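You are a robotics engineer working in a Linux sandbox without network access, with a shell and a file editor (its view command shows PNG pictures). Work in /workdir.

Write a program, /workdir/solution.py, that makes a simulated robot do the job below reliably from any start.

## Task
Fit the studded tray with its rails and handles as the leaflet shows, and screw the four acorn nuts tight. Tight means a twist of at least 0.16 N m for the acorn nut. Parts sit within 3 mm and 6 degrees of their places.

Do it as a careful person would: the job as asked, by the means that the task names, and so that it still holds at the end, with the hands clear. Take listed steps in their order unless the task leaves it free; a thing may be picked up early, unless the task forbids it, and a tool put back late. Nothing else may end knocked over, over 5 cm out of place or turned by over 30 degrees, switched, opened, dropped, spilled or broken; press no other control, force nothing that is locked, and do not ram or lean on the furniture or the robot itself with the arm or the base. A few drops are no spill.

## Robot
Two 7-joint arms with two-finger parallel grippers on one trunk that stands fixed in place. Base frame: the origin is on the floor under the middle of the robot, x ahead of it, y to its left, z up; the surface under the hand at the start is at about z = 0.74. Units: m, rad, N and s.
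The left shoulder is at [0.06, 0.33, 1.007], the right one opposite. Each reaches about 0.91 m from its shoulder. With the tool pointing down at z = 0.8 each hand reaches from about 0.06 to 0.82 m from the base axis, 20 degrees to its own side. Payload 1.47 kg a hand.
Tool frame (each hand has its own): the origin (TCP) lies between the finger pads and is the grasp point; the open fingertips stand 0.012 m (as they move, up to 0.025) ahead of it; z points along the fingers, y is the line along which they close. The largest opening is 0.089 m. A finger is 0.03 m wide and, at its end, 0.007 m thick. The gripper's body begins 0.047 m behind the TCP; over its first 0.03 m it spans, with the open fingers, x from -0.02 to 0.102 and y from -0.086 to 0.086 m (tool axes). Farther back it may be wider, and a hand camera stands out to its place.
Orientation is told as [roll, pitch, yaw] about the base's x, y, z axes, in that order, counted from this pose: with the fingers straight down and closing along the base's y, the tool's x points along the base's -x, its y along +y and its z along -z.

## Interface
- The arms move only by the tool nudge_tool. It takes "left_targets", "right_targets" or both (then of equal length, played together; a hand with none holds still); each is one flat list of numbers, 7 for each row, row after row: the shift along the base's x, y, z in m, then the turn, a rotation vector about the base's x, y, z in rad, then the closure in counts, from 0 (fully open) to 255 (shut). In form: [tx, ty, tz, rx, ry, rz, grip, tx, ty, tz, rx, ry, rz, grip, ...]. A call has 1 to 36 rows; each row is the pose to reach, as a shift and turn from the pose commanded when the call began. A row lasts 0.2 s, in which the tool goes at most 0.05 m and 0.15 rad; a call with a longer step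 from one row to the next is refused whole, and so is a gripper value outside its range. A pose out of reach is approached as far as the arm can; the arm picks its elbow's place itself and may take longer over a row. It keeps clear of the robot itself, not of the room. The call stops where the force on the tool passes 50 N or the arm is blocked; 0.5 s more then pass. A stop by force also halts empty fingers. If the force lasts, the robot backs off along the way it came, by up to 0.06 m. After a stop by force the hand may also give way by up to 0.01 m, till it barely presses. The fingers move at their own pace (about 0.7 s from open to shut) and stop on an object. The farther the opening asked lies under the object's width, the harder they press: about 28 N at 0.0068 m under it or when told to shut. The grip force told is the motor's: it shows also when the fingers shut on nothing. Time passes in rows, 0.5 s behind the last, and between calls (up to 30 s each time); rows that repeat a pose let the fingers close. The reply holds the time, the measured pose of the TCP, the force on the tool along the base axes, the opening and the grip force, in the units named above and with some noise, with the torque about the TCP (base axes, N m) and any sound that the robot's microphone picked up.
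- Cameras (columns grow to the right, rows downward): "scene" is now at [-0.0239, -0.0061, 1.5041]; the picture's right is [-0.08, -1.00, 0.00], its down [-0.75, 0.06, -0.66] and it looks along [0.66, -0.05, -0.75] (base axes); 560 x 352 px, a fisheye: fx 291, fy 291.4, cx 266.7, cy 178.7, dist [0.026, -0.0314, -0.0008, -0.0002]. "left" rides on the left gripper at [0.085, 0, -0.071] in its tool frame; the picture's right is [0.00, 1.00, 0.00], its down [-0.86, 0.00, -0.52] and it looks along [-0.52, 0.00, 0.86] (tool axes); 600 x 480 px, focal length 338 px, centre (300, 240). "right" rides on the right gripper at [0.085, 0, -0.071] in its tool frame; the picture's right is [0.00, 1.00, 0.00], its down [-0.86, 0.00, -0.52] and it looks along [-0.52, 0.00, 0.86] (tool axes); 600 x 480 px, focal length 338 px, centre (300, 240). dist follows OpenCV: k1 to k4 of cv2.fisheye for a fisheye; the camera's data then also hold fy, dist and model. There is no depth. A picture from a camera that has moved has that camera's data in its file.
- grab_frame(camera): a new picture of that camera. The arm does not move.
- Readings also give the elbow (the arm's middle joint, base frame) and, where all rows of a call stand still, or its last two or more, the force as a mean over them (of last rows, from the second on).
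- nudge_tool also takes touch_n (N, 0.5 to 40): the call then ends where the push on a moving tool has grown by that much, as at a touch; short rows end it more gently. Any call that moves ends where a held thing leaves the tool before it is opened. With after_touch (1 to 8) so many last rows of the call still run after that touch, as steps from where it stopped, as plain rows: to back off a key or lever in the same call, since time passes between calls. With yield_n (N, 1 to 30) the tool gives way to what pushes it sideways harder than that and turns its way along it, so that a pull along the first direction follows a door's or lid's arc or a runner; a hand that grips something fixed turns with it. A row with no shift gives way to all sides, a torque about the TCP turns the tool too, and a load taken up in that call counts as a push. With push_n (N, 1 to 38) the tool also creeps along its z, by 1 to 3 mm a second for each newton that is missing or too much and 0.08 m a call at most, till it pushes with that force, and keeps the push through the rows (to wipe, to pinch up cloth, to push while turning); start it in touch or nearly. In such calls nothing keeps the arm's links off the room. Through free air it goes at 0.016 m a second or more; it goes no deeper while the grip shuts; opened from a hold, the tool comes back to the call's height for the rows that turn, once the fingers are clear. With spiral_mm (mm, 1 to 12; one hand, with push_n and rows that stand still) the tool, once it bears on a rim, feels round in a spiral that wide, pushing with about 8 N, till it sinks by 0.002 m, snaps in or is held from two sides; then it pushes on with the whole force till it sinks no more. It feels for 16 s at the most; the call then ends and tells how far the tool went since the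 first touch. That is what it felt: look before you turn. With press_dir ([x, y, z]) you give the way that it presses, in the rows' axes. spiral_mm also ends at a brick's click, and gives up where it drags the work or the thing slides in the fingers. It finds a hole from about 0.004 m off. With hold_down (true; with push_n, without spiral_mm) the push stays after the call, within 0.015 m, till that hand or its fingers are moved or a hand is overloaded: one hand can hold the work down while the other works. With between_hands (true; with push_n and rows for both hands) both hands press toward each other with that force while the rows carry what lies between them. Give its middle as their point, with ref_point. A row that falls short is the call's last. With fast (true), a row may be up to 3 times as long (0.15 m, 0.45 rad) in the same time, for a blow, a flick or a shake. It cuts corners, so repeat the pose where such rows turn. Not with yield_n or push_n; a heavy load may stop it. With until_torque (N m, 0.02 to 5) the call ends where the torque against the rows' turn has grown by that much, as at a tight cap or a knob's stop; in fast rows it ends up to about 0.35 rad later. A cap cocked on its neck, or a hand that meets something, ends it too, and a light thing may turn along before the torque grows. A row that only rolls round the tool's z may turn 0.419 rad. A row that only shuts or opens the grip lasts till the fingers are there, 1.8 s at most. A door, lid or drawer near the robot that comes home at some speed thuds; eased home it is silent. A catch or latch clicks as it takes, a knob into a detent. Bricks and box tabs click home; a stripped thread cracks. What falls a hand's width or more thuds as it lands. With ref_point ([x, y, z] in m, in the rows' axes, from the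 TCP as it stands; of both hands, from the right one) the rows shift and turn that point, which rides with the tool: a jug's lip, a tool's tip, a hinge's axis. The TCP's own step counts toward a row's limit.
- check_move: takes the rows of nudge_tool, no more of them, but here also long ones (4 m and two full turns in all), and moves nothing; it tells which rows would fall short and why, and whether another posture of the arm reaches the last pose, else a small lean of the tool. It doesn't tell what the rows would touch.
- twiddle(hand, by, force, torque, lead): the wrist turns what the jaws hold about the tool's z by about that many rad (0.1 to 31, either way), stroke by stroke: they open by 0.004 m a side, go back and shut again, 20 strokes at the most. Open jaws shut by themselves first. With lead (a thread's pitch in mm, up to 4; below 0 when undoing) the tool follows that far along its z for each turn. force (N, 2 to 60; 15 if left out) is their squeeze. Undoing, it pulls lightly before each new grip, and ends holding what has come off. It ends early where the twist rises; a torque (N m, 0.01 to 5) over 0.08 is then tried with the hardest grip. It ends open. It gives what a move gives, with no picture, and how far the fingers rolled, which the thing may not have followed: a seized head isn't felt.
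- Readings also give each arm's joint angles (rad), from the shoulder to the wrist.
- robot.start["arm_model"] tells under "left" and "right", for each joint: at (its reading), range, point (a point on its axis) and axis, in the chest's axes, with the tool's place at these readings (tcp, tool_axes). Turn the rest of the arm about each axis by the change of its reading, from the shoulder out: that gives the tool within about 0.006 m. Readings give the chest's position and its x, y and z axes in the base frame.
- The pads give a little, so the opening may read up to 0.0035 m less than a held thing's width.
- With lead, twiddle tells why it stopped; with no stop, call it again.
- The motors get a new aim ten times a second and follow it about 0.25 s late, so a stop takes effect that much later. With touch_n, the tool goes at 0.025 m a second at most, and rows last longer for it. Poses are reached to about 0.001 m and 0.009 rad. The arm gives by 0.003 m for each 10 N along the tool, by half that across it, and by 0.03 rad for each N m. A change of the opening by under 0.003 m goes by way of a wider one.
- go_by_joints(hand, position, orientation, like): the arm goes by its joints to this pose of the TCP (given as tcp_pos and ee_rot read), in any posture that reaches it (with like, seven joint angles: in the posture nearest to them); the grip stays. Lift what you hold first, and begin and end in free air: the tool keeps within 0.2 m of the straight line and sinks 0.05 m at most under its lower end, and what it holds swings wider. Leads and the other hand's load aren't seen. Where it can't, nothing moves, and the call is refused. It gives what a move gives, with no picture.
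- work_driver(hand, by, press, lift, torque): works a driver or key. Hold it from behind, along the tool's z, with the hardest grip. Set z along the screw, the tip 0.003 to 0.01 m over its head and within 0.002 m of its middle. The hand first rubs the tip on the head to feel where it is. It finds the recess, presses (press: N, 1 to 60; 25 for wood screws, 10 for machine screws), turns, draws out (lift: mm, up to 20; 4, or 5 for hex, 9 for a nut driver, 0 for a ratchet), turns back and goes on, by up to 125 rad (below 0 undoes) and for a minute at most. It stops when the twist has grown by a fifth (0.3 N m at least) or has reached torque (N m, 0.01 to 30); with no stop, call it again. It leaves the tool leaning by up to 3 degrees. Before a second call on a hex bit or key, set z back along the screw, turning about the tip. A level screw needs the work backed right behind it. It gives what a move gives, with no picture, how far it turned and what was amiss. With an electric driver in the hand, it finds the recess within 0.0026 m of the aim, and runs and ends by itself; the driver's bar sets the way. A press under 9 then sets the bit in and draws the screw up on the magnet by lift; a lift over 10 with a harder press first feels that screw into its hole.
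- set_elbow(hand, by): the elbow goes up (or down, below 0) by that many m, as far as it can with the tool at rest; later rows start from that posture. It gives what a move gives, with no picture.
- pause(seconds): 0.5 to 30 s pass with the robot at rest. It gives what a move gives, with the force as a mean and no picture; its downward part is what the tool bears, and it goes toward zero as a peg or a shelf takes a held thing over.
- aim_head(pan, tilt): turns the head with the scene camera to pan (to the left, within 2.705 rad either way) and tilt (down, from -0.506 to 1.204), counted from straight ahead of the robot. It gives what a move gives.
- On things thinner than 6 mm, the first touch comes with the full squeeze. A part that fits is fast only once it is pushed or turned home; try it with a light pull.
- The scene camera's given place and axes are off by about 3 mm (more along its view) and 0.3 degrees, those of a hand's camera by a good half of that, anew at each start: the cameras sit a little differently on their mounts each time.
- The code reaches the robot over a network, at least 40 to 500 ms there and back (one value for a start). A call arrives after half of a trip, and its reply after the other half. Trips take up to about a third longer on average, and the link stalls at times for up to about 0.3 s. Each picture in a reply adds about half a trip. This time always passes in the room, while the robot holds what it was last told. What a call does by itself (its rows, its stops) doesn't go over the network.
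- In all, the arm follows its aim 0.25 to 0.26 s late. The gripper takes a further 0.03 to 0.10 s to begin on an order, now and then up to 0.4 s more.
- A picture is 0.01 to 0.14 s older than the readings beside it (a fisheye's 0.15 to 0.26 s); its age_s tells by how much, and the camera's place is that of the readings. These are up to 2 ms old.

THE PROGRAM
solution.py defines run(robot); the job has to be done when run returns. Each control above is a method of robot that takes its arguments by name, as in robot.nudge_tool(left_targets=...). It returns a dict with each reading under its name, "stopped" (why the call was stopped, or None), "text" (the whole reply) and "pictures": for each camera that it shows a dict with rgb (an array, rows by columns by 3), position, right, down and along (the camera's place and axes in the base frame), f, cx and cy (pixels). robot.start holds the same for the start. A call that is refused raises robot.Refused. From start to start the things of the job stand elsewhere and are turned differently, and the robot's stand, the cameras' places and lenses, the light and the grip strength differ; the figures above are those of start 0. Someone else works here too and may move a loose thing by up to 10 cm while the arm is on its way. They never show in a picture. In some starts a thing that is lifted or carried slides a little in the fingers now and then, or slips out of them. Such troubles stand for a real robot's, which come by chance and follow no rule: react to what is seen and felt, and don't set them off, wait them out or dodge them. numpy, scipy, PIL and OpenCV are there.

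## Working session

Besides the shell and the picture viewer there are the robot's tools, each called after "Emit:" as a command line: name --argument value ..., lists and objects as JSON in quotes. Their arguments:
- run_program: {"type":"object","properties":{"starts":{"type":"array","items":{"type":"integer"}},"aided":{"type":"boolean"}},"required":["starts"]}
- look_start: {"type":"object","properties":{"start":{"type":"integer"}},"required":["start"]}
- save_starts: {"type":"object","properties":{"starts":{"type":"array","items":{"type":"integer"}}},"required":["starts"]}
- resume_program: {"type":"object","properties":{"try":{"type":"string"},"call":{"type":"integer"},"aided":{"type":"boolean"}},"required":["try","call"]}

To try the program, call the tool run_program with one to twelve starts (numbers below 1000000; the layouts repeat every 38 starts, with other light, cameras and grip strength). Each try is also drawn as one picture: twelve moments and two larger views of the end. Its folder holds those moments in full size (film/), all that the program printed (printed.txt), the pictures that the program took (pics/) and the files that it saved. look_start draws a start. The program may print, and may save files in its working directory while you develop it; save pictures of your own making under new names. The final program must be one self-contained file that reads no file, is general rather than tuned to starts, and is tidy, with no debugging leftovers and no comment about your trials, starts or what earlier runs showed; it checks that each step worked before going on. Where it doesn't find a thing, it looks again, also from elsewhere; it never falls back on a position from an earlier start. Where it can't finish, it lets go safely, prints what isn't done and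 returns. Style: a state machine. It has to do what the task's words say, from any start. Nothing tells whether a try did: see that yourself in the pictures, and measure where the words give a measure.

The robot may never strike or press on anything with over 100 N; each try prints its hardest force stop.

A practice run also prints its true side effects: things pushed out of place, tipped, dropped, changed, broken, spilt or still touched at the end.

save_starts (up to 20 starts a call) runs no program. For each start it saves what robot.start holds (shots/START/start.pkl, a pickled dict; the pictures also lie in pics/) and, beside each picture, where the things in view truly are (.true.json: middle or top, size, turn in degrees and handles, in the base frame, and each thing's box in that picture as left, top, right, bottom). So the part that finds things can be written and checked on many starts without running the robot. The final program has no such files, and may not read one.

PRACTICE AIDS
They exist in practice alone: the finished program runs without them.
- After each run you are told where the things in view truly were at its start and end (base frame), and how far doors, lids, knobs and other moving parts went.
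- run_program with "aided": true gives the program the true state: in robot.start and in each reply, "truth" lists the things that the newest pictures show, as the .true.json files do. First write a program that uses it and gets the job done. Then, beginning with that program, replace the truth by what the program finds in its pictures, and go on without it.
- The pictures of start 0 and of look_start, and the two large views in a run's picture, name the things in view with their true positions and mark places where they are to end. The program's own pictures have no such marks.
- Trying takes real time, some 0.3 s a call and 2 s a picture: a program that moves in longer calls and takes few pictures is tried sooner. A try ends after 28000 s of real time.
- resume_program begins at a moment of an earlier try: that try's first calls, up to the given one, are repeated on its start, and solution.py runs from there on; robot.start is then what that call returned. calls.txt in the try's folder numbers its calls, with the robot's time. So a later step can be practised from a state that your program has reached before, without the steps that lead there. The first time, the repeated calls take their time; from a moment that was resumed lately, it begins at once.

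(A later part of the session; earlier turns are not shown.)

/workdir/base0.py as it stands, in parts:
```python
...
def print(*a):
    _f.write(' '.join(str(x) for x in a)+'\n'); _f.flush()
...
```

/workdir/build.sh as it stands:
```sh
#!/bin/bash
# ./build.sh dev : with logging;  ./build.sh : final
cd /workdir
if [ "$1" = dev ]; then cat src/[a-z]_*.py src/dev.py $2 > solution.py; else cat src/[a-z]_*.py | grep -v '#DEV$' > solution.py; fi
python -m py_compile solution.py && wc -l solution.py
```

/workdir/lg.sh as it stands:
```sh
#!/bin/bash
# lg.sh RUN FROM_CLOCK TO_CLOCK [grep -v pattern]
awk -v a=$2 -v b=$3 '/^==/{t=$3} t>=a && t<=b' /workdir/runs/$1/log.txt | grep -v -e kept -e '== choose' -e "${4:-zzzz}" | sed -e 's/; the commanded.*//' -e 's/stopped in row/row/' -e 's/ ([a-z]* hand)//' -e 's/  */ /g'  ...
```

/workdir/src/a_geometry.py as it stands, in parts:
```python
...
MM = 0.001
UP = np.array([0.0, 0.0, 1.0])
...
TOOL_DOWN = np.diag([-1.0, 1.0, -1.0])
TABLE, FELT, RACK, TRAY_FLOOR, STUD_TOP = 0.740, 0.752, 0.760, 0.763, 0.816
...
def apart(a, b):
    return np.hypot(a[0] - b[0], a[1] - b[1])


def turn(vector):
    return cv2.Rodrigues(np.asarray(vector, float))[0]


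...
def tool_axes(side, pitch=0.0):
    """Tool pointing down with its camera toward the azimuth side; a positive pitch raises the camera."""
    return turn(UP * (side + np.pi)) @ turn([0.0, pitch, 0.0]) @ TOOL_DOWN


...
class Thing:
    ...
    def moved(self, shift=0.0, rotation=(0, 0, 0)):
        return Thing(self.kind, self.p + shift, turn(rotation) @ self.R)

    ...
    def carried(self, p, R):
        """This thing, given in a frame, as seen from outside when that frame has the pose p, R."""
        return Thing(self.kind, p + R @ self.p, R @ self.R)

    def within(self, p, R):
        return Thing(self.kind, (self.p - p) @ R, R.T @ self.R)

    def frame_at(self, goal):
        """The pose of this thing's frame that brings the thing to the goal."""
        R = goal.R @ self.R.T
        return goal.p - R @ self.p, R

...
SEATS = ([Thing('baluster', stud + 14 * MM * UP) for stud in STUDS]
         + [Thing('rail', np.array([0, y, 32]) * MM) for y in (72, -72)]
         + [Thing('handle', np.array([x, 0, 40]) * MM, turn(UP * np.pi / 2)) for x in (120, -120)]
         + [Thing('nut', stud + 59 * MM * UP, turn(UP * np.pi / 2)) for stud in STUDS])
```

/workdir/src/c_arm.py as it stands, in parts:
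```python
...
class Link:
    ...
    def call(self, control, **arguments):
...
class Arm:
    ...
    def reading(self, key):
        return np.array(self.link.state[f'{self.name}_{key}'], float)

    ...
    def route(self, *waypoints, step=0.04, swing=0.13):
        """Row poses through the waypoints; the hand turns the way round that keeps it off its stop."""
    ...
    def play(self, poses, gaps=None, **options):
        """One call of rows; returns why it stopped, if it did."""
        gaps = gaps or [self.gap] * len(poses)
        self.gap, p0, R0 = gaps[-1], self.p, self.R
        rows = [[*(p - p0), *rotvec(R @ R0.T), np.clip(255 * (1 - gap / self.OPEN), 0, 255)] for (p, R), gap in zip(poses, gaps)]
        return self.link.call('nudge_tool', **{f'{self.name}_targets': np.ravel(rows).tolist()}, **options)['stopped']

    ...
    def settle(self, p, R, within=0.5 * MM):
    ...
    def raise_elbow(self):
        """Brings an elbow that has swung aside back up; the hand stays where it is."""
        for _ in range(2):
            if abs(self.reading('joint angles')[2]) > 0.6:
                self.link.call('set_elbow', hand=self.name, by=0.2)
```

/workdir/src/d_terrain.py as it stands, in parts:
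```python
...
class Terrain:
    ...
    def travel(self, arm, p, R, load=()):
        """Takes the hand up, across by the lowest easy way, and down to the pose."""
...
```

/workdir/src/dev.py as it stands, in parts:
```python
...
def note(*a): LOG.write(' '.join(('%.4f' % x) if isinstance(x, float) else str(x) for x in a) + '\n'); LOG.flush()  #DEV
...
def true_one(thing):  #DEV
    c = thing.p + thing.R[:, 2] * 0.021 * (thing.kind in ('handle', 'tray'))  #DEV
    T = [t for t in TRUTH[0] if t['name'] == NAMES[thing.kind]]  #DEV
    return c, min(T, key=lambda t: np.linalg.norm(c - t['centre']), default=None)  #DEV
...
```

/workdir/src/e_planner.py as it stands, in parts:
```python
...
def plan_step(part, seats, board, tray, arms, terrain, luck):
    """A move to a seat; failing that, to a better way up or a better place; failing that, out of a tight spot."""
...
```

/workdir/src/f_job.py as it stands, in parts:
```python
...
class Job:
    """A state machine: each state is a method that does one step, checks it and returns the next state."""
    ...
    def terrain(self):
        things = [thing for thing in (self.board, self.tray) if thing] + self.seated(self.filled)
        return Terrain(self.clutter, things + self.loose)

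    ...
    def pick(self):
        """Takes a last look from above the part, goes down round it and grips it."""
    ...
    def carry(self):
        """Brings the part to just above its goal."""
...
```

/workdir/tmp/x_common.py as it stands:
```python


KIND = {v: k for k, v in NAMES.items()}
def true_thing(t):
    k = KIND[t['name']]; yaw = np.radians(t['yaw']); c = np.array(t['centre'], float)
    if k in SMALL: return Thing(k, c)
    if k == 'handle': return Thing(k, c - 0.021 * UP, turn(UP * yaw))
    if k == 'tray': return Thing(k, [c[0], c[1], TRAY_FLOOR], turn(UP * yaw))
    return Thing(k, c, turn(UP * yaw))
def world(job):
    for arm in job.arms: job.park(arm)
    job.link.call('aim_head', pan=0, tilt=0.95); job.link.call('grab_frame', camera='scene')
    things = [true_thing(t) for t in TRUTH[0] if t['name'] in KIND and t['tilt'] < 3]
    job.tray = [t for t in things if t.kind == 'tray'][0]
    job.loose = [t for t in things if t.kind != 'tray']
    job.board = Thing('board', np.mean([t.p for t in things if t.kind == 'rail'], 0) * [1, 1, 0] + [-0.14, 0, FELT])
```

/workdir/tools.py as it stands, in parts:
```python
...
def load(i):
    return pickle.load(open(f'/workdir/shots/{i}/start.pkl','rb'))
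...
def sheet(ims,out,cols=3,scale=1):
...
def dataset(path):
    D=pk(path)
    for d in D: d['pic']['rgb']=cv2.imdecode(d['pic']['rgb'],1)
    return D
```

```bash
cd /workdir; export OMP_NUM_THREADS=1; grep -n 'kept' runs/017_start30/log.txt | sed -n 30,34p; sed -n 345,365p runs/017_start30/calls.txt | tr '\n' ';'; cat > tmp/t9.py <<'E'
exec(open('/workdir/tmp/h.py').read())
import glob
F=sorted(glob.glob('/workdir/runs/017_start30/03[0-3]_*.pkl')); print(F)
ims=[]
for f in F:
    D=dataset(f)
    if 'hover' in f or 'held' in f:
        d=D[0]; print(f,d['read']['left_tcp_pos'],d['read']['left_ee_rot'],d['read']['clock'],[ (t['name'],t['centre'],t['yaw'],t['tilt']) for t in d['truth'] if 'handle' in t['name']])
        ims.append(d['pic']['rgb'][::-1,::-1])
sheet(ims,'/workdir/tmp/o.png',cols=len(ims))
E
python tmp/t9.py
```

```text
178:  kept 030_inspect call 349
181:  kept 031_hover call 351
185:  kept 032_held call 357
192:  kept 033_held call 367
200:  kept 034_inspect call 377
345 533.6 s set_elbow;346 537.7 s nudge_tool;347 537.8 s grab_frame;348 540.8 s nudge_tool;349 540.9 s grab_frame;350 543.6 s nudge_tool;351 543.7 s grab_frame;352 545.3 s nudge_tool;353 546.5 s nudge_tool;354 548.1 s nudge_tool;355 549.2 s nudge_tool;356 553.5 s nudge_tool;357 553.7 s grab_frame;358 554.6 s nudge_tool;359 555.5 s nudge_tool;360 556.3 s nudge_tool;361 557.1 s nudge_tool;362 557.9 s nudge_tool;363 558.8 s nudge_tool;364 559.6 s nudge_tool;365 562.4 s nudge_tool;['/workdir/runs/017_start30/030_inspect.pkl', '/workdir/runs/017_start30/031_hover.pkl', '/workdir/runs/017_start30/032_held.pkl', '/workdir/runs/017_start30/033_held.pkl']
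/workdir/runs/017_start30/031_hover.pkl [0.4421, -0.1241, 0.8487] [0.0, -0.002, 3.004] 543.6 [('arched handle', [0.534, -0.04, 0.824], -180.0, 0), ('arched handle', [0.45, -0.125, 0.777], -8.0, 0)]
/workdir/runs/017_start30/032_held.pkl [0.5262, 0.1995, 0.8863] [0.002, -0.002, 3.136] 553.5 [('arched handle', [0.53, -0.037, 0.824], 179.0, 0), ('arched handle', [0.534, 0.188, 0.854], -1.0, 43)]
/workdir/runs/017_start30/033_held.pkl [0.4403, -0.1249, 0.8267] [0.005, 0.005, 3.007] 566.9 [('arched handle', [0.531, -0.038, 0.824], 179.0, 0), ('arched handle', [0.449, -0.138, 0.795], -8.0, 45)]
```

View /workdir/tmp/o.png

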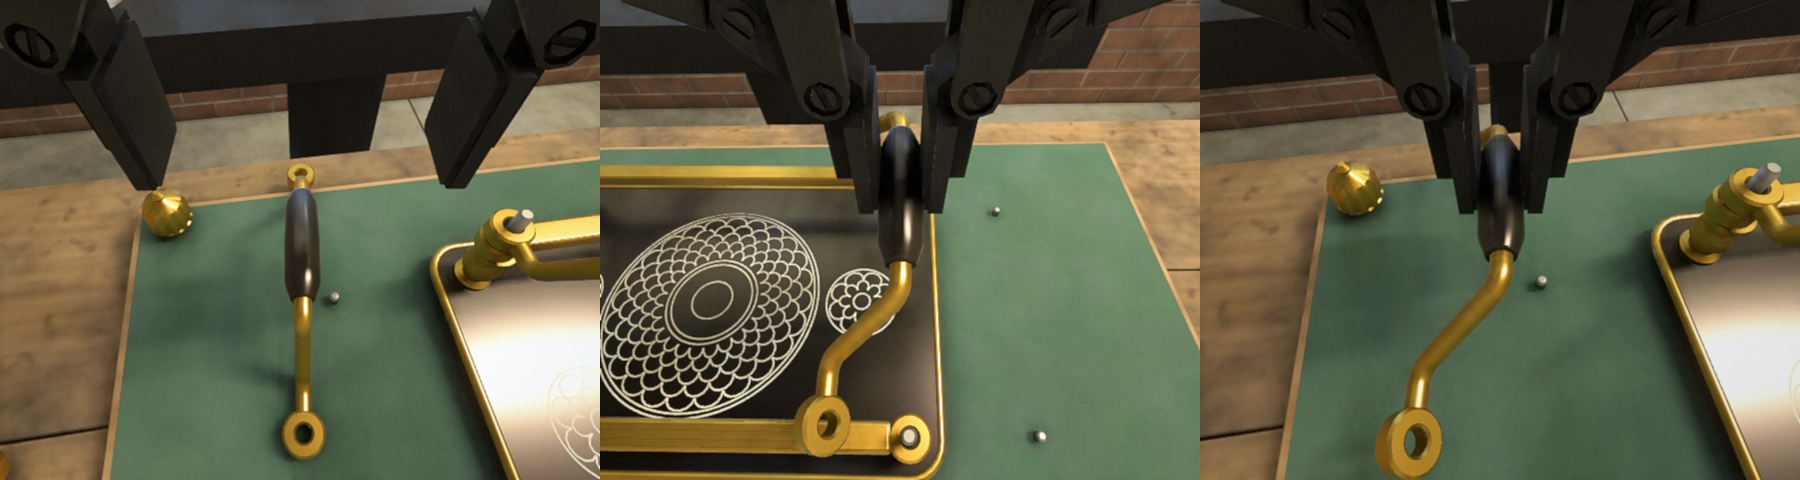

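```bash
cd /workdir; ./lg.sh 017_start30 800 1340 'feel\|row [0-9]*: touch\|hover' | grep -v -e '== recover' -e '== pick' -e '== carry' | cut -c1-175 | head -90
```

```text
== inspect 810.1000 right
 seen nut 134 0.85 [ 0.5181 -0.2732 0.7517] err 0.1 -1.2 -0.3 tilt 134 moved 4.0 3
 plan right -1.21 gap 0.0330 lean [-1.8 0. ] held [-10.4346 0. 20.568 ] seat None [ 0.4725 -0.18 0.764 ] 90
 gripped 0.0249 shift [0.0206 0. 0.7144] [ 0.1 0.6 -0.3]
 held 0.55 0.59 fit [0.8954 2.25 0.8722] true (([ 0.4142, 0.0557, -0.1101]), 90) 0.0249 [ 0.2 0.8 -0.5] [ 0.094 0.382 0.284 2.066 -0.171 0.941 -0.035]
== set_down 844.3000 right
 #522 nudge 846.1000 r [0.4859, -0.1731, 0.7837] F [-0.3, -0.6, 0.6] T [-0.03, 0.04, -0.03] w 0.0249 row 5: touch
 set down [ 1.0011 -0.3657 0.9861]
== inspect 854.2000 left
 seen nut 90 0.81 [ 0.4768 -0.1862 0.764 ] err -0.2 -1.2 -1.0 tilt 90 moved 6.7 3
 plan left 3.05 gap 0.0330 lean [1.2 0. ] held [-1.6699 0. 20.5941] seat None [ 0.4725 -0.18 0.7682] 12
 gripped 0.0248 shift [-0.3691 0. 0.6575] [ 0.1 1.2 -0.1]
 held 0.78 0.80 fit [0.1836 0.75 0.1697] true (([ 1.4407, -0.678 , 0.2271]), 12) 0.0248 [-0.2 -0.5 -1. ] [ 1.408 0.745 -0.36 1.775 -1.319 0.677 2.29 ]
== set_down 894.4000 left
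 #548 nudge 896.4000 l [0.4554, -0.1799, 0.7813] F [-0.9, -0.5, 0.1] T [-0.01, 0.03, 0.02] w 0.0248 row 5: touch
 set down [-1.0048 -0.084 -1.343 ]
== inspect 898.7000 left
 seen nut 0 0.84 [ 0.4688 -0.1808 0.767 ] err -0.2 -0.8 0.0 tilt 0 moved 2.8 3
 plan left 2.01 gap 0.0330 lean [0. 0.] held [ 0. 0. 22.] seat 11 [ 0.459 -0.0381 0.822 ] 0
 gripped 0.0247 shift [-0.6577 0. -0.9293] [-0.2 -0.5 0. ]
 held 0.72 0.76 fit [0.9383 0.75 0.8259] true (([ 1.2872, -0.9252, 0.5013]), 0) 0.0247 [ 0. -0.2 -1.3] [ 0.6 0.367 0.157 1.887 -0.073 0.895 0.782]
== start_nut 926.7000 left
 #573 nudge 936.8000 l [0.4593, -0.0377, 0.8503] F [0.4, -0.1, 0.0] T [-0.02, 0.0, 0.03] w 0.0247 row 5: touch
 #574 nudge 937.8000 l [0.4594, -0.0378, 0.8503] F [-3.7, 1.4, 4.6] T [0.03, 0.05, 0.01] w 0.0247 
 nut foot 0.8131
== screw 937.8000 left
 stroke 0 -0.60 [ 0.4589 -0.0377 0.8491] [-3. 1.8 4.1] [0. 0.06 0.03] 0.0247
!!!! screw nudge_tool was refused: row 2 steps farther than a row can; nothing moved
== inspect 946.5000 right
 seen nut 0 0.80 [ 0.6697 -0.0847 0.767 ] err -0.3 -0.7 0.0 tilt 0 moved 1.1 3
 plan right 2.06 gap 0.0330 lean [0. 0.] held [ 0. 0. 22.] seat 11 [ 0.459 -0.0381 0.822 ] 0
 gripped 0.0247 shift [-0.5324 0. -0.8238] [0.4 0.1 1.7]
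 held 0.73 0.81 fit [1.8785 0.75 1.6497] true (([-0.2841, -0.015 , 1.2977]), 5) 0.0246 [-6.4 -7.4 31.3] [ 0.449 0.194 0.188 2.079 -0.047 0.866 0.675]
== start_nut 982.7000 right
!!!! start_nut the right arm cannot hold its pose
 held -0.10 0.83 fit [-11.0724 0.75 -9.745 ] true (([ 0.6522, 0.3407, -22.5 ]), 7) 0.0238 [-0.3 -0.7 -0.1] [ 0.367 0.82 0.021 1.335 -0.007 0.99 0.902]
== set_down 994. right
 set down [-3.1273 -1.7013 -8.9917]
== inspect 998.3000 right
 seen nut 134 0.74 [ 0.6981 -0.1059 0.7637] err 0.1 -0.9 -0.3 tilt 135 moved 37.0 3
!!!! inspect the nut needs another look
== inspect 1009.5000 right
 seen nut 134 0.82 [ 0.6975 -0.1057 0.7637] err -0.5 -0.7 -0.3 tilt 135 moved 0.6 3
 plan right -0.14 gap 0.0330 lean [2.1 0. ] held [ 2.158 0. 22.7621] seat None [ 0.4725 -0.18 0.764 ] 90
 gripped 0.0248 shift [-0.5149 0. -0.0899] [-0.2 0.7 1.4]
 held 0.71 0.75 fit [-0. 1.5 0. ] true (([0.2699, 0.3265, 0.2363]), 90) 0.0248 [-0.9 0. -0.7] [ 0.637 0.124 -0.171 2.525 -1.168 0.447 2.059]
== set_down 1040.7000 right
 #633 nudge 1042.5000 r [0.4601, -0.1736, 0.7841] F [-1.1, 0.6, -0.5] T [-0.03, 0.01, 0.01] w 0.0248 row 5: touch
 set down [-0.7419 0.2584 0.971 ]
== inspect 1044.8000 right
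 seen nut 90 0.82 [ 0.4704 -0.1815 0.764 ] err -0.6 -0.5 -1.0 tilt 90 moved 2.3 3
 plan right 4.31 gap 0.0330 lean [1.05 0. ] held [ 2.1686 0. 21.7561] seat None [ 0.5205 -0.164 0.7682] 12
 gripped 0.0249 shift [0. 0. 0.2627] [ 0.4 0.1 -0.4]
 held 0.73 0.79 fit [-0.9524 -0.75 -0.8096] true (([-0.165 , -0.543 , -0.0145]), 12) 0.0249 [ 0.3 0. -0.8] [ 0.147 0.421 -0.147 2.171 1.185 1.011 -2.473]
== set_down 1079. right
 #653 nudge 1081. r [0.5211, -0.1819, 0.7815] F [0.1, 0.3, 0.5] T [-0.01, -0.01, -0.02] w 0.0249 row 6: touch
 set down [ 1.1422 0.1484 -0.081 ]
== inspect 1083.3000 right
 seen nut 0 0.83 [ 0.52 -0.1683 0.767 ] err 0.0 -1.3 0.0 tilt 0 moved 4.7 3
 plan right 3.22 gap 0.0330 lean [0. 0.] held [ 0. 0. 22.] seat 11 [ 0.459 -0.0381 0.822 ] 0
 gripped 0.0240 shift [ 0.4355 -0. 1.2778] [-0.8 -0.4 0.6]
 held 0.81 0.81 fit [0.1907 0.75 0.1617] true (([-2.2537, -0.1491, -0.7108]), 3) 0.0240 [-6.4 -5.5 27.2] [ 0.742 0.192 -0.117 2.08 0.028 0.864 0.621]
== start_nut 1113. right
 #679 nudge 1121.1000 r [0.4581, -0.0382, 0.8568] F [-0.4, -0.2, 0.7] T [0.02, 0.02, -0.02] w 0.0241 row 3: touch
 #688 nudge 1129.3000 r [0.4567, -0.0393, 0.8555] F [-0.4, -1.0, -0.2] T [0.01, 0.01, -0.02] w 0.0241 row 4: touch
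 #695 nudge 1135.7000 r [0.4595, -0.0378, 0.8582] F [-0.4, 0.1, 0.4] T [-0.04, 0.03, -0.01] w 0.0241 row 3: touch
 #702 nudge 1142.1000 r [0.4583, -0.0394, 0.8571] F [-0.6, -0.3, 0.0] T [0.01, -0.05, 0.03] w 0.0241 row 3: touch
 #711 nudge 1150.1000 r [0.4571, -0.0375, 0.8572] F [0.3, -2.1, 0.7] T [-0.03, -0.04, 0.01] w 0.0241 row 3: touch
 #716 nudge 1155.2000 r [0.4562, -0.0394, 0.8555] F [3.2, -0.3, 0.7] T [0.0, -0.06, -0.01] w 0.0241 row 4: touch
 #720 nudge 1159. r [0.4605, -0.0375, 0.8584] F [0.8, -0.4, 0.3] T [0.03, 0.0, 0.02] w 0.0241 row 3: touch
!!!! start_nut the nut does not find its stud
 held -0.13 0.83 fit [-11.3219 0.25 -9.8394] true (([ 0.5759, 0.4058, -24.1961]), 7) 0.0241 [ 1.2 0. -0.9] [ 0.606 0.312 -0.267 2.175 0.12 0.667 2.091]
== set_down 1166.5000 right
 set down [-1.3165 -0.8459 -8.1964]
== inspect 1170.7000 right
 seen nut 52 0.73 [ 0.5089 -0.2008 0.7673] err 0.9 3.2 3.3 tilt 135 moved 33.2 3
!!!! inspect the nut needs another look
== inspect 1181.4000 right
 seen nut 134 0.84 [ 0.5078 -0.2047 0.7637] err -0.2 -0.7 -0.3 tilt 135 moved 4.1 3
 plan right 1.61 gap 0.0330 lean [1.65 0. ] held [-1.5078 0. 24.6978] seat None [0.4125 0.236 0.7687] 22
 gripped 0.0245 shift [-0.1458 0. -0.449 ] [ 0.2 -0.2 -0.2]
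 #755 nudge 1219.8000 r [0.4296, 0.0825, 0.8876] F [0.2, 0.1, -0.5] T [0.02, -0.02, 0.02] w 0.0245 EXTRA {'right hand out of reach, approached as far as the arm can': 'row 5 (
!!!! carry the right arm fell short
 held 0.76 0.79 fit [-0.5654 0.75 -0.4927] true (([-1.0917, 0.5954, 1.0454]), 133) 0.0245 [ 0.7 0.1 -0.7] [ 2.194 -0.436 -2.129 2.436 0.864 0.391 1.042]
== set_down 1228.5000 right
 #761 nudge 1230.3000 r [0.5016, -0.2201, 0.7817] F [-0.4, -1.1, 1.4] T [-0.04, 0.0, 0.0] w 0.0245 row 5: touch
 set down [-0.9778 0.7836 0.0041]
== inspect 1232.7000 right
 seen nut 134 0.81 [ 0.5066 -0.2037 0.7637] err -0.4 -0.7 -0.3 tilt 134 moved 0.3 3
 plan right 2.27 gap 0.0330 lean [-1.65 0. ] held [-2.4922 0. 21.6978] seat None [ 0.4725 -0.18 0.7673] 52
```

```bash
cd /workdir; sed -n '/^== pick 1194/,$p' runs/017_start30/log.txt | grep -e EXTRA -e hover -e held -e plan -e '!!' | sed -e 's/  */ /g' -e 's/array//' | cut -c1-420; grep -c EXTRA runs/017_start*/log.txt; grep EXTRA runs/017_start{0,13}/log.txt | cut -c1-400 | head -5; sed -n 745,757p runs/017_start30/calls.txt | tr '\n' ';'; python - <<'E'
import pickle,numpy as np
s=pickle.load(open('/workdir/shots/0/start.pkl','rb'))
for k in ('at','range','axis','point'): print(k,np.round(s['arm_model']['right'][k],3).tolist())
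E
```

```text
 kept 073_hover call 741
 hover 0.75 [ 0.107 0.4804 -0.0881] pose [ 0.272 0.133 -0.297 2.41 1.15 0.785 0.908] ease 1.00
 #755 nudge 1219.8000 r [0.4296, 0.0825, 0.8876] F [0.2, 0.1, -0.5] T [0.02, -0.02, 0.02] w 0.0245 EXTRA {'right hand out of reach, approached as far as the arm can': 'row 5 (row 5: joint 5, 7 at its end (1 is at the shoulder); short by 0.013 m and 0.105 rad)'} [2.157, 0.864, -1.227, 1.993, 3.046, -0.138, 3.081]
!!!! carry the right arm fell short
 kept 074_held call 760
 held 0.76 0.79 fit [-0.5654 0.75 -0.4927] true (([-1.0917, 0.5954, 1.0454]), 133) 0.0245 [ 0.7 0.1 -0.7] [ 2.194 -0.436 -2.129 2.436 0.864 0.391 1.042]
 plan right 2.27 gap 0.0330 lean [-1.65 0. ] held [-2.4922 0. 21.6978] seat None [ 0.4725 -0.18 0.7673] 52
 kept 076_hover call 779
 hover 0.78 [-0.37 0.1424 -0.3046] pose [ 1.674 -0.944 -1.784 2.485 -0.588 0.408 -0.998] ease 0.74
 #787 nudge 1275.0000 r [0.4052, -0.2056, 0.8519] F [0.1, -0.4, -2.1] T [0.02, 0.03, 0.0] w 0.0244 EXTRA {'right hand out of reach, approached as far as the arm can': "row 11 (row 11: the arm would meet the robot's body; short by 0.004 m and 0.087 rad)"} [-0.417, -0.508, 1.037, 2.969, 0.086, 0.03, 3.065]
!!!! carry nudge_tool was refused: targets must be a list of 7 to 252 entries
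 kept 077_held call 792
 held 0.79 0.81 fit [-0.3722 -0.5 -0.3339] true (([ 0.4908, -0.0393, 0.6306]), 134) 0.0244 [ 0.3 -0.9 -0.6] [ 1.763 -1.082 -1.894 2.436 -0.901 0.4 -0.796]
 plan right 2.27 gap 0.0330 lean [1.65 0. ] held [ 6.4922 0. 20.1978] seat None [ 0.5205 -0.164 0.764 ] 90
 kept 079_hover call 811
 hover 0.75 [0. 0. 0.] pose [ 2.477 -0.164 -2.452 2.423 1.028 0.66 0.998] ease 1.00
 kept 080_held call 820
 held 0.73 0.76 fit [0. 1.25 0. ] true (([-0.0531, 0.3571, 1.0977]), 90) 0.0247 [ 0. 1.1 -0.8] [ 2.745 -0.463 -2.335 2.143 -0.609 0.754 1.868]
runs/017_start0/log.txt:0
runs/017_start13/log.txt:84
runs/017_start30/log.txt:2
runs/017_start13/log.txt:   #512 nudge 849.1000 r [0.413, -0.0475, 0.8593] F [-1.5, -3.2, 6.2] T [-0.06, 0.07, 0.04] w 0.0173 stopped in row 1 (right hand): the force on the tool passed its limit  EXTRA {'stops so far': '1, the hardest at 50 N'} [0.826, 0.098, -0.152, 2.258, 0.019, 0.792, 0.056]
runs/017_start13/log.txt:   #513 nudge 850.0000 r [0.4131, -0.0474, 0.8594] F [-1.9, -2.4, 8.4] T [-0.09, 0.06, -0.02] w 0.0165  EXTRA {'stops so far': '1, the hardest at 50 N'} [0.826, 0.099, -0.152, 2.257, 0.017, 0.796, 0.052]
runs/017_start13/log.txt:   #514 nudge 850.9000 r [0.413, -0.0476, 0.8594] F [-4.7, -3.1, 10.2] T [-0.08, 0.1, -0.02] w 0.0165  EXTRA {'stops so far': '1, the hardest at 50 N'} [0.824, 0.091, -0.15, 2.269, 0.019, 0.778, 0.045]
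runs/017_start13/log.txt:   #515 nudge 851.8000 r [0.4131, -0.0476, 0.8593] F [-6.7, -2.2, 13.6] T [-0.1, 0.16, -0.03] w 0.0165  EXTRA {'stops so far': '1, the hardest at 50 N'} [0.824, 0.091, -0.15, 2.271, 0.021, 0.775, 0.044]
runs/017_start13/log.txt:   #516 nudge 852.6000 r [0.4134, -0.0475, 0.8593] F [-8.1, -0.8, 15.1] T [-0.06, 0.18, -0.02] w 0.0165  EXTRA {'stops so far': '1, the hardest at 50 N'} [0.822, 0.098, -0.15, 2.258, 0.026, 0.791, 0.04]
745 1204.8 s nudge_tool;746 1205.6 s nudge_tool;747 1206.4 s nudge_tool;748 1208.0 s nudge_tool;749 1208.9 s nudge_tool;750 1209.7 s nudge_tool;751 1210.5 s nudge_tool;752 1211.3 s nudge_tool;753 1212.3 s nudge_tool;754 1218.2 s nudge_tool;755 1219.8 s nudge_tool;756 1220.9 s set_elbow;757 1221.8 s set_elbow;at [1.484, -0.413, -0.871, 1.993, -0.316, 1.43, -2.439]
range [[-3.054, 3.054], [-2.025, 2.059], [-3.054, 3.054], [-0.052, 3.159], [-3.054, 3.054], [-1.658, 3.107], [-3.054, 3.054]]
axis [[0.0, 0.0, 1.0], [-0.996, 0.087, 0.0], [-0.035, -0.4, 0.916], [-0.581, 0.754, 0.307], [0.756, 0.639, -0.14], [-0.646, 0.764, -0.001], [0.001, -0.0, -1.0]]
point [[0.06, -0.33, 0.0], [0.06, -0.33, 0.0], [0.05, -0.447, 0.268], [0.092, -0.42, 0.282], [0.375, -0.212, 0.307], [0.375, -0.212, 0.307], [0.433, -0.163, 0.21]]
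```

```bash
cd /workdir; cat tmp/x_common.py > tmp/x2.py; cat >> tmp/x2.py <<'E'
def run(robot):
    job = Job(robot); world(job)
    y = round(job.tray.p[1] * 100)
    if y == 3:
        arm = job.arms[1]
        def euler(R): return Rotation.from_matrix(R @ TOOL_DOWN).as_euler('xyz').tolist()
        def gj(p, R, like):
            t0 = job.link.state['clock']
            try: job.link.call('go_by_joints', hand='right', position=list(p), orientation=euler(R), like=like); note('gj', arm.reading('joint angles'), arm.p, job.link.state['clock'] - t0)
            except Trouble as e: note(e)
        for like in ([2.745, -0.463, -2.335, 2.143, -0.609, 0.754, 1.868], [2.157, 0.864, -1.227, 1.993, 3.046, -0.138, 3.0], [0.3, 0.2, 0, 2, 2.9, -1.0, 2.9], [-2.8, -0.5, 2.8, 2.1, 0, 0.9, 0]):
            p, R = np.array([0.5, -0.2, 1.0]), tool_axes(0.3, -0.3)
            job.terrain().travel(arm, p, R); note('at', arm.reading('joint angles'))
            gj(p, R, like)
            arm.raise_elbow(); note('elbow', arm.reading('joint angles'))
            gj(*arm.parking, [-0.3, -0.3, 0, 2.3, 0, 1.2, 0])
        return
    kind = 'nut'
    part = min((t for t in job.loose if t.kind == kind), key=lambda t: apart(t.p, [0.5, 0]))
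    job.loose.remove(part); job.part = part
    seats = [k for k, s in enumerate(SEATS) if s.kind == kind]
    job.plan = plan = plan_step(part, seats, job.board, job.tray, job.arms, job.terrain(), 0)
    job.pick(); job.carry(); arm = job.arm
    seat = plan.goal.thing.moved(6.5 * MM * UP).within(job.tray.p, job.tray.R)
    for off in [(3.5, 0), (0, 2.6), (0, 0), (-1.8, 0), (0, 0), (0, -1.2), (0, 0)]:
        job.link.call('grab_frame', camera=arm.name)
        t = [t for t in TRUTH[0] if t['name'] == 'studded tray'][0]; tray = true_thing(t)
        p, R = job.held.frame_at(seat.carried(tray.p, tray.R))
        top = p[2] + STUD_TOP - job.held.carried(p, R).foot
        c, tt = true_one(job.held.carried(arm.p, arm.R))
        note('--', off, 'tray', t['centre'][:2], t['yaw'], 'held', np.round((tt['centre'] - c) / MM, 1), tt['tilt'])
        arm.settle(np.append(p[:2] + np.array(off) * MM, top + 0.006), R)
        def show(tag): note('  ', tag, np.round((arm.p - p)[:2] / MM, 1), 'd %.1f' % ((top - arm.p[2]) / MM), np.round(job.link.state.get(arm.name + '_mean force', arm.reading('contact_force')), 1), (job.link.state['stopped'] or '')[:40])
        def by(v, **o): arm.play([(arm.p + np.array(v) * MM, arm.R)] * 4, **o)
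        by([0, 0, 0]); show('start')
        arm.play([(arm.p, arm.R)] * 6, push_n=4, press_dir=[0, 0, -1]); show('push')
        by([0, 0, 2]); show('up2')
        by([0, 0, 1.5]); show('up3.5')
        arm.play([(arm.p, arm.R)] * 6, push_n=2, press_dir=[0, 0, -1]); show('push')
        if off[0] or off[1]:
            by(1.5 * arm.R[:, 1]); show('side+'); by(-3 * arm.R[:, 1]); show('side-'); by(1.5 * arm.R[:, 1]); show('mid')
        arm.play(arm.route((arm.p, turn(UP * 0.5) @ arm.R))); show('back')
        by([0, 0, 2]); show('up2')
        by([0, 0, 3]); show('up5')
        by([0, 0, 4]); show('up9')
E
./build.sh dev tmp/x2.py
```

```text
1454 solution.py
```

Emit:
run_program --starts '[2,5]' --aided true

```text
start 2: the program ran to its end; ended at 64 s after 24 calls; force stops 0; side effects: none; picture: runs/019_start2/film.png
truly, at the start (base frame, m): studded tray middle [0.535, 0.03, 0.784], turned -90.0 degrees; brass baluster middle [0.36, 0.306, 0.749], turned -93.0 degrees; brass baluster middle [0.359, 0.223, 0.754], turned 100.0 degrees; brass baluster middle [0.577, 0.239, 0.766], turned 105.0 degrees; brass baluster middle [0.442, 0.266, 0.766], turned -131.0 degrees; side rail middle [0.683, 0.03, 0.764], turned -90.0 degrees; arched handle middle [0.38, 0.119, 0.772], turned 110.0 degrees; side rail middle [0.727, 0.03, 0.764], turned -90.0 degrees; arched handle middle [0.535, -0.16, 0.777], turned 0.0 degrees; acorn nut middle [0.399, 0.009, 0.767], turned -63.0 degrees; acorn nut middle [0.371, -0.191, 0.755], turned 179.0 degrees; acorn nut middle [0.414, -0.215, 0.767], turned -60.0 degrees; acorn nut middle [0.476, -0.305, 0.755], turned -135.0 degrees; tumbler middle [0.625, -0.332, 0.769], turned -90.0 degrees; green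 work board middle [0.565, 0.03, 0.75], turned -90.0 degrees; tumbler middle [0.625, -0.413, 0.769], turned -90.0 degrees
truly, at the end (base frame, m): studded tray middle [0.535, 0.03, 0.784], turned -90.0 degrees; brass baluster middle [0.36, 0.306, 0.749], turned -93.0 degrees; brass baluster middle [0.359, 0.223, 0.754], turned 100.0 degrees; brass baluster middle [0.577, 0.239, 0.766], turned 105.0 degrees; brass baluster middle [0.442, 0.266, 0.766], turned -131.0 degrees; side rail middle [0.683, 0.03, 0.764], turned -90.0 degrees; arched handle middle [0.38, 0.119, 0.772], turned 110.0 degrees; side rail middle [0.727, 0.03, 0.764], turned -90.0 degrees; arched handle middle [0.535, -0.16, 0.777], turned 0.0 degrees; acorn nut middle [0.399, 0.009, 0.767], turned -63.0 degrees; acorn nut middle [0.371, -0.191, 0.755], turned 179.0 degrees; acorn nut middle [0.414, -0.215, 0.767], turned -60.0 degrees; acorn nut middle [0.476, -0.305, 0.755], turned -135.0 degrees; brown carton left bottom flap middle [0.438, -0.64, 0.748], turned to 0.0 degrees (shut 90.0, open 0.0); brown carton front bottom flap middle [0.434, -0.67, 0.742], turned to 0.0 degrees (shut 90.0, open 0.0); brown carton left wall middle [0.515, -0.64, 0.748], turned to 2.0 degrees (shut 90.0, open 0.0)
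truly, parts that move: brown carton left bottom flap turns from 90 (shut) to 0 (open) degrees: 0 at the start, 0 to 0 on the way, 0 at the end; brown carton front bottom flap turns from 90 (shut) to 0 (open) degrees: 0 at the start, 0 to 0 on the way, 0 at the end; brown carton left wall turns from 90 (shut) to 0 (open) degrees: 2 at the start, 2 to 2 on the way, 2 at the end

start 5: the program ran to its end; ended at 236 s after 140 calls; force stops 0; side effects: acorn is still touched; picture: runs/019_start5/film.png
truly, at the start (base frame, m): studded tray middle [0.535, -0.07, 0.784], turned -90.0 degrees; brass baluster middle [0.426, 0.135, 0.766], turned -107.0 degrees; brass baluster middle [0.466, 0.215, 0.766], turned 95.0 degrees; brass baluster middle [0.411, 0.271, 0.754], turned 65.0 degrees; brass baluster middle [0.588, 0.17, 0.766], turned 75.0 degrees; side rail middle [0.683, -0.07, 0.764], turned -90.0 degrees; arched handle middle [0.535, 0.12, 0.777], turned 0.0 degrees; side rail middle [0.727, -0.07, 0.764], turned -90.0 degrees; arched handle middle [0.566, -0.302, 0.777], turned 25.0 degrees; acorn nut middle [0.685, -0.292, 0.767], turned -15.0 degrees; acorn nut middle [0.472, -0.411, 0.755], turned -133.0 degrees; acorn nut middle [0.388, -0.203, 0.767], turned 131.0 degrees; acorn nut middle [0.732, -0.271, 0.767], turned 176.0 degrees; green work board middle [0.565, -0.07, 0.75], turned -90.0 degrees; tumbler middle [0.625, -0.432, 0.769], turned -90.0 degrees
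truly, at the end (base frame, m): studded tray middle [0.53, -0.071, 0.784], turned -90.0 degrees; brass baluster middle [0.426, 0.135, 0.766], turned -107.0 degrees; side rail middle [0.683, -0.07, 0.764], turned -90.0 degrees; arched handle middle [0.535, 0.12, 0.777], turned 0.0 degrees; arched handle middle [0.566, -0.302, 0.777], turned 25.0 degrees; acorn nut middle [0.472, -0.411, 0.755], turned -133.0 degrees; acorn nut middle [0.457, -0.191, 0.836], turned -103.0 degrees; green work board middle [0.565, -0.07, 0.75], turned -90.0 degrees; tumbler middle [0.625, -0.432, 0.769], turned -90.0 degrees; tumbler middle [0.706, -0.432, 0.769], turned -90.0 degrees; tumbler middle [0.625, -0.513, 0.769], turned -90.0 degrees; brown carton left bottom flap middle [0.438, -0.74, 0.748], turned to 0.0 degrees (shut 90.0, open 0.0); brown carton front bottom flap middle [0.434, -0.77, 0.742], turned to 0.0 degrees (shut 90.0, open 0.0); tumbler middle [0.625, -0.594, 0.769], turned -90.0 degrees; tumbler middle [0.706, -0.513, 0.769], turned -90.0 degrees; brown carton left wall middle [0.515, -0.74, 0.748], turned to 2.0 degrees (shut 90.0, open 0.0)
truly, parts that move: brown carton left bottom flap turns from 90 (shut) to 0 (open) degrees: 0 at the start, 0 to 0 on the way, 0 at the end; brown carton front bottom flap turns from 90 (shut) to 0 (open) degrees: 0 at the start, 0 to 0 on the way, 0 at the end; brown carton left wall turns from 90 (shut) to 0 (open) degrees: 2 at the start, 2 to 2 on the way, 2 at the end
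```

```bash
cd /workdir; cat runs/019_start2/log.txt | cut -c1-250; grep -v -e '^   #' -e kept runs/019_start5/log.txt | sed -e 's/  */ /g' -e 's/\[ /[/g' -e 's/\. / /g' -e 's/ *\.*\]/]/g' | tr '\n' ';' | sed 's/;--/\n--/g' | cut -c1-600
```

```text
at [ 0.307  0.206 -0.023  1.658  0.     1.583 -0.014]
gj [ 2.395 -1.107 -1.339  1.587 -0.895  2.007  0.707] [ 0.4999 -0.1995  0.9996] 3.3000
elbow [ 2.773 -0.26  -2.391  1.665 -0.148  1.588  0.11 ]
gj [-0.56  -0.579 -0.014  2.386 -0.009  1.335 -0.272] [ 0.3199 -0.4996  1.0294] 4.7000
at [-0.15   0.218  0.494  1.669 -0.091  1.581  0.066]
gj [ 0.421  0.202 -0.147  1.667  0.021  1.576 -0.028] [ 0.5004 -0.1999  0.9997] 1.7000
elbow [ 0.421  0.202 -0.147  1.667  0.021  1.576 -0.028]
gj [-0.56  -0.576 -0.014  2.382 -0.005  1.337 -0.276] [ 0.3205 -0.4997  1.0299] 2.9000
at [-0.15   0.227  0.499  1.663 -0.093  1.581  0.068]
gj [ 0.26   0.199  0.033  1.667 -0.01   1.576 -0.005] [ 0.5004 -0.2002  1.    ] 2.3000
elbow [ 0.26   0.199  0.033  1.667 -0.01   1.576 -0.005]
gj [-0.56  -0.578 -0.014  2.382 -0.005  1.337 -0.271] [ 0.3209 -0.4991  1.0304] 2.7000
at [-0.155  0.211  0.496  1.682 -0.087  1.571  0.059]
gj [-2.499 -0.211  2.747  1.67   0.061  1.576 -0.068] [ 0.5001 -0.1996  0.9999] 3.6000
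elbow [-2.498 -0.211  2.745  1.67   0.061  1.576 -0.068]
gj [-0.557 -0.581 -0.017  2.386 -0.009  1.335 -0.274] [ 0.32   -0.4997  1.03  ] 4.0000
 hover 0.83 [-1.5 -1 0] pose [0.635 0.728 0.501 1.517 -0.387 0.991 -1.894] ease 1.00; gripped 0.0248 shift [0.2 0 0.1] [0.3 0.1 0.2]; held 0.64 0.79 fit [-1.8716 -0 -1.6575] true (array([-0.2542, -0.0994, 1.1002]), 0) 0.0248 [0.4 -0.2 -1.3] [0.937 0.759 -0.042 1.251 0.033 1.133 0.888]
-- (3.5, 0) tray [0.535, -0.07] -90.0000 held [-0.3 0.1 -1.1] 0; start [3.8 -0.4] d -6.4 [-0.2 0.1 -0.8] ; push [4.3 -0.4] d -0.5 [-0.5 0.4 1.8] ; up2 [3.8 -0.5] d -0.5 [0.8 -0 1.9] ; up3.5 [3.5 -0.5] d -1.4 [0.1 0.1 -0.6] ; push [3.5 -0.9] d -0.6 [-0.2 0.1 1.8] ; side+ [4.1 -1.8] d -0.7 [-0.5 0.7 2.6] ; side- [3.8 0] d -0.8 [-0.1 -0.9 2.5] ; mid [3.9 0] d -0.8 [-0.2 -0.5 2.5] ; back [4.9 -1] d -0.8 [0.2 0 2.8] ; up2 [3.8 -1] d -1.6 [-0.1 -0 -0.4] ; up5 [3.8 -1.2] d -5.1 [-0 -0.4 -0.4] ; up9 [4.2 -1] d -8.8 [-0.2 -0.2 -0.5] 
-- (0, 2.6) tray [0.535, -0.07] -90.0000 held [-0.1 -0.2 -0.8] 0; start [-0.2 2.6] d -6.0 [0 0.2 -0.8] ; push [-0.5 1.3] d 2.0 [0.1 -0.9 0.8] ; up2 [-0.5 1.4] d 2.0 [0.7 -3 0.4] ; up3.5 [-1 1.9] d 1.9 [-0.4 -2.7 -0.9] ; push [-1 1.9] d 1.9 [-1.7 -2.1 1.2] ; side+ [-0.9 1.9] d 1.9 [-3.4 1.9 2.9] ; side- [-1.1 2.3] d 1.9 [-1 -3.5 -0.3] ; mid [-1 2.3] d 1.9 [-3.4 0.3 2] ; back [1.2 3.3] d 2.0 [0.5 2.2 3] ; up2 [1.2 3.3] d 2.0 [2.5 1 -0.3] ; up5 [-0.1 2] d -1.5 [0.4 0.6 -1.8] ; up9 [-0.2 2.7] d -5.2 [-0 0.1 -0.7] 
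-- (0, 0) tray [0.534, -0.069] -90.0000 held [-1.8 -0.7 -1.2] 0; start [0.3 0] d -6.6 [-0.2 -0.2 -0.7] ; push [0.4 0.1] d 1.5 [-0.4 0.8 0.7] ; up2 [0.5 0.1] d 1.5 [-0.6 1.3 2.2] ; up3.5 [0.5 0.1] d 1.5 [0.5 0 -1.6] ; push [0.5 0] d 1.5 [-1.6 2.7 1.5] ; back [1.2 1.2] d 1.9 [1.1 3.8 2.7] ; up2 [1.2 1.2] d 1.9 [1.6 2.1 0.7] ; up5 [0.1 0.1] d -2.0 [0.4 0.2 -1.3] ; up9 [0.2 0.4] d -5.6 [0 -0.2 -0.4] 
-- (-1.8, 0) tray [0.531, -0.07] -90.0000 held [-3.2 -1.6 -0.6] 0; start [-1.7 -0.2] d -6.0 [0.1 -0 -0.7] ; push [-1.3 -0.5] d -1.5 [-0.3 0.1 1.8] ; up2 [-2.1 0.1] d -1.2 [0.4 -0.7 2] ; up3.5 [-2.3 0.3] d -1.2 [-0.2 0 1.2] ; push [-2 0] d -1.2 [0 0.2 1.2] ; side+ [-1.8 -0.9] d -1.0 [-0.1 1.4 3.6] ; side- [-1.8 0.7] d -1.0 [-0 -1.2 2.5] ; mid [-1.7 0.5] d -1.0 [-0.4 0.8 3.5] ; back [-1.4 0.1] d -1.0 [-0.1 0.6 4.9] ; up2 [-1.3 0.1] d -1.7 [-0.1 0.2 -0.2] ; up5 [-1.2 -0.1] d -4.8 [-0.2 0.1 -0.5] ; up9 [-1.4 0.1] d -8.8 [0.4 -0 -0.3] 
-- (0, 0) tray [0.531, -0.07] -90.0000 held [-2.6 -2.1 -0.8] 1; start [-0.4 -0.1] d -5.3 [-0.1 -0.1 -0.6] ; push [-0.3 -0.2] d -1.3 [-0.5 0.9 2.2] ; up2 [-0.3 0.3] d -1.0 [-0 -0.9 2] ; up3.5 [-0.3 0.6] d -1.7 [-0.1 0 -0.3] ; push [-0 0.3] d -1.0 [-0.4 0.5 1.7] ; back [-0.7 0.3] d -1.0 [-0.4 -0.9 3] ; up2 [-0.4 0.5] d -1.7 [0.3 -0.1 -0.3] ; up5 [-0 0.7] d -4.9 [-0.2 0 -0.5] ; up9 [-0 0.3] d -9.3 [-0 -0.1 -0.5] 
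-- (0, -1.2) tray [0.531, -0.07] -90.0000 held [-3 -1.3 -1.3] 1; start [-0.2 -1.2] d -5.1 [0.1 -0 -0.7] ; push [0.2 -1.5] d -1.1 [-0.4 0.4 2.3] ; up2 [0.1 -1] d -1.0 [-0.2 -0.7 1.6] ; up3.5 [-0 -0.7] d -1.0 [0 0 1] ; push [0.2 -1] d -1.0 [-0.1 0 1.4] ; side+ [-0.2 -1.2] d -1.0 [0.6 0.8 2.9] ; side- [-0.4 0.2] d -1.2 [-0.2 -0.9 2.4] ; mid [-0.4 0.1] d -1.2 [-0.6 1.1 3.4] ; back [-0 0.6] d -1.2 [0.3 0.2 0.5] ; up2 [-0.2 0.5] d -2.7 [0 -0.3 -0.7] ; up5 [-0 0.3] d -5.9 [-0.2 0.2 -0.6] ; up9 [-0.2 -0.6] d -9.8 [-0.4 0.1 -0.6] 
-- (0, 0) tray [0.532, -0.07] -90.0000 held [-2.9 -1.4 -0.8] 0; start [0.3 -0.4] d -6.7 [-0 -0.1 -0.6] ; push [1 0.3] d 1.8 [0.4 0.1 0.6] ; up2 [0.8 0.4] d 1.8 [2.6 -0.9 0.3] ; up3.5 [-0 0.4] d 1.9 [1.8 -0 -1.6] ; push [-0 0.4] d 1.9 [-0.3 1.7 1.4] ; back [0.7 1.3] d 2.0 [0.2 2.5 3.1] ; up2 [0.7 1.3] d 2.0 [-0.4 2.5 1.9] ; up5 [1.3 0.1] d -2.1 [0.3 0.4 -1.8] ; up9 [0.2 0.5] d -5.7 [-0.1 0.1 -0.7] ;
```

```bash
cd /workdir; cat tmp/t8.py
```

```text
exec(open('/workdir/tmp/h.py').read())
L=FakeLink(); arms=[Arm(L,'left'),Arm(L,'right')]
def real_world(st):
    import os
    f=f'/workdir/tmp/world{st}.pkl'
    if not os.path.exists(f):
        D,S,b,tr=quick(st); H=find_clutter(S,b); P=find_parts(S,b,tr,H,[])
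        pickle.dump(([(t.kind,t.p,t.R) for t in [b,tr]+P],np.float16(H-TABLE)),open(f,'wb'))
    T,H=pk(f); T=[Thing(*t) for t in T]; return T[0],T[1],T[2:],np.float32(H)+np.float32(TABLE)
for i in eval(sys.argv[1]):
    b,tr,parts,H=(real_world if len(sys.argv)>2 else true_world)(i); done=[]; out=[]; t0=time.time()
    for kind in ('baluster','rail','handle','nut'):
        todo=sorted([p for p in parts if p.kind==kind],key=lambda p:(-round(p.tilt),p.p[0] if kind=='rail' else 0))
        for part in todo:
            parts.remove(part); s='%s%d'%(kind[0],np.degrees(part.tilt))
            for step in range(5):
                ter=Terrain(H,[b,tr]+parts+[SEATS[k].carried(tr.p,tr.R) for k in done])
                seats=[k for k,x in enumerate(SEATS) if x.kind==kind and k not in done]
                pl=plan_step(part,seats,b,tr,arms,ter,0.01)
                if pl is None: s+=' FAIL'; done.append(seats[0]); break
                roll=pl.grip.lean[1]
                s+=':%s'%pl.arm.name[0]+('p%.2f'%pl.grip.lean[0] if abs(pl.grip.lean[0])>0.01 else '')+('r%.1f'%roll if abs(roll)>0.01 else '')+('!' if pl.gap<pl.grip.width+0.007 else '')+('T' if abs(pl.grip.width-HOLDS[kind].width*MM)>1e-4 else '')
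                if pl.goal.seat is not None:
                    done.append(pl.goal.seat); s+='^'*int(pl.goal.merit<0); break
                t=pl.goal.thing; s+='>%d'%round(np.degrees(t.tilt))
                if t.tilt>0.5:
                    a=t.R[:,2]; part=t if kind not in SMALL else Thing(kind,t.p,turn(UP*azimuth(a))@turn([0,t.tilt,0]))
                else: part=Thing(kind,t.p,np.eye(3) if kind in SMALL else turn(UP*azimuth(t.R[:,0]))).resting(FELT)
            else: s+=' LOOP'; done.append(seats[0])
            if len(s)>4 and not(kind=='baluster' and part.tilt<0.1 and '>' not in s and '!' not in s): out.append(s)
    print(i,'%.0fs'%(time.time()-t0),'  '.join(out),flush=True)
```

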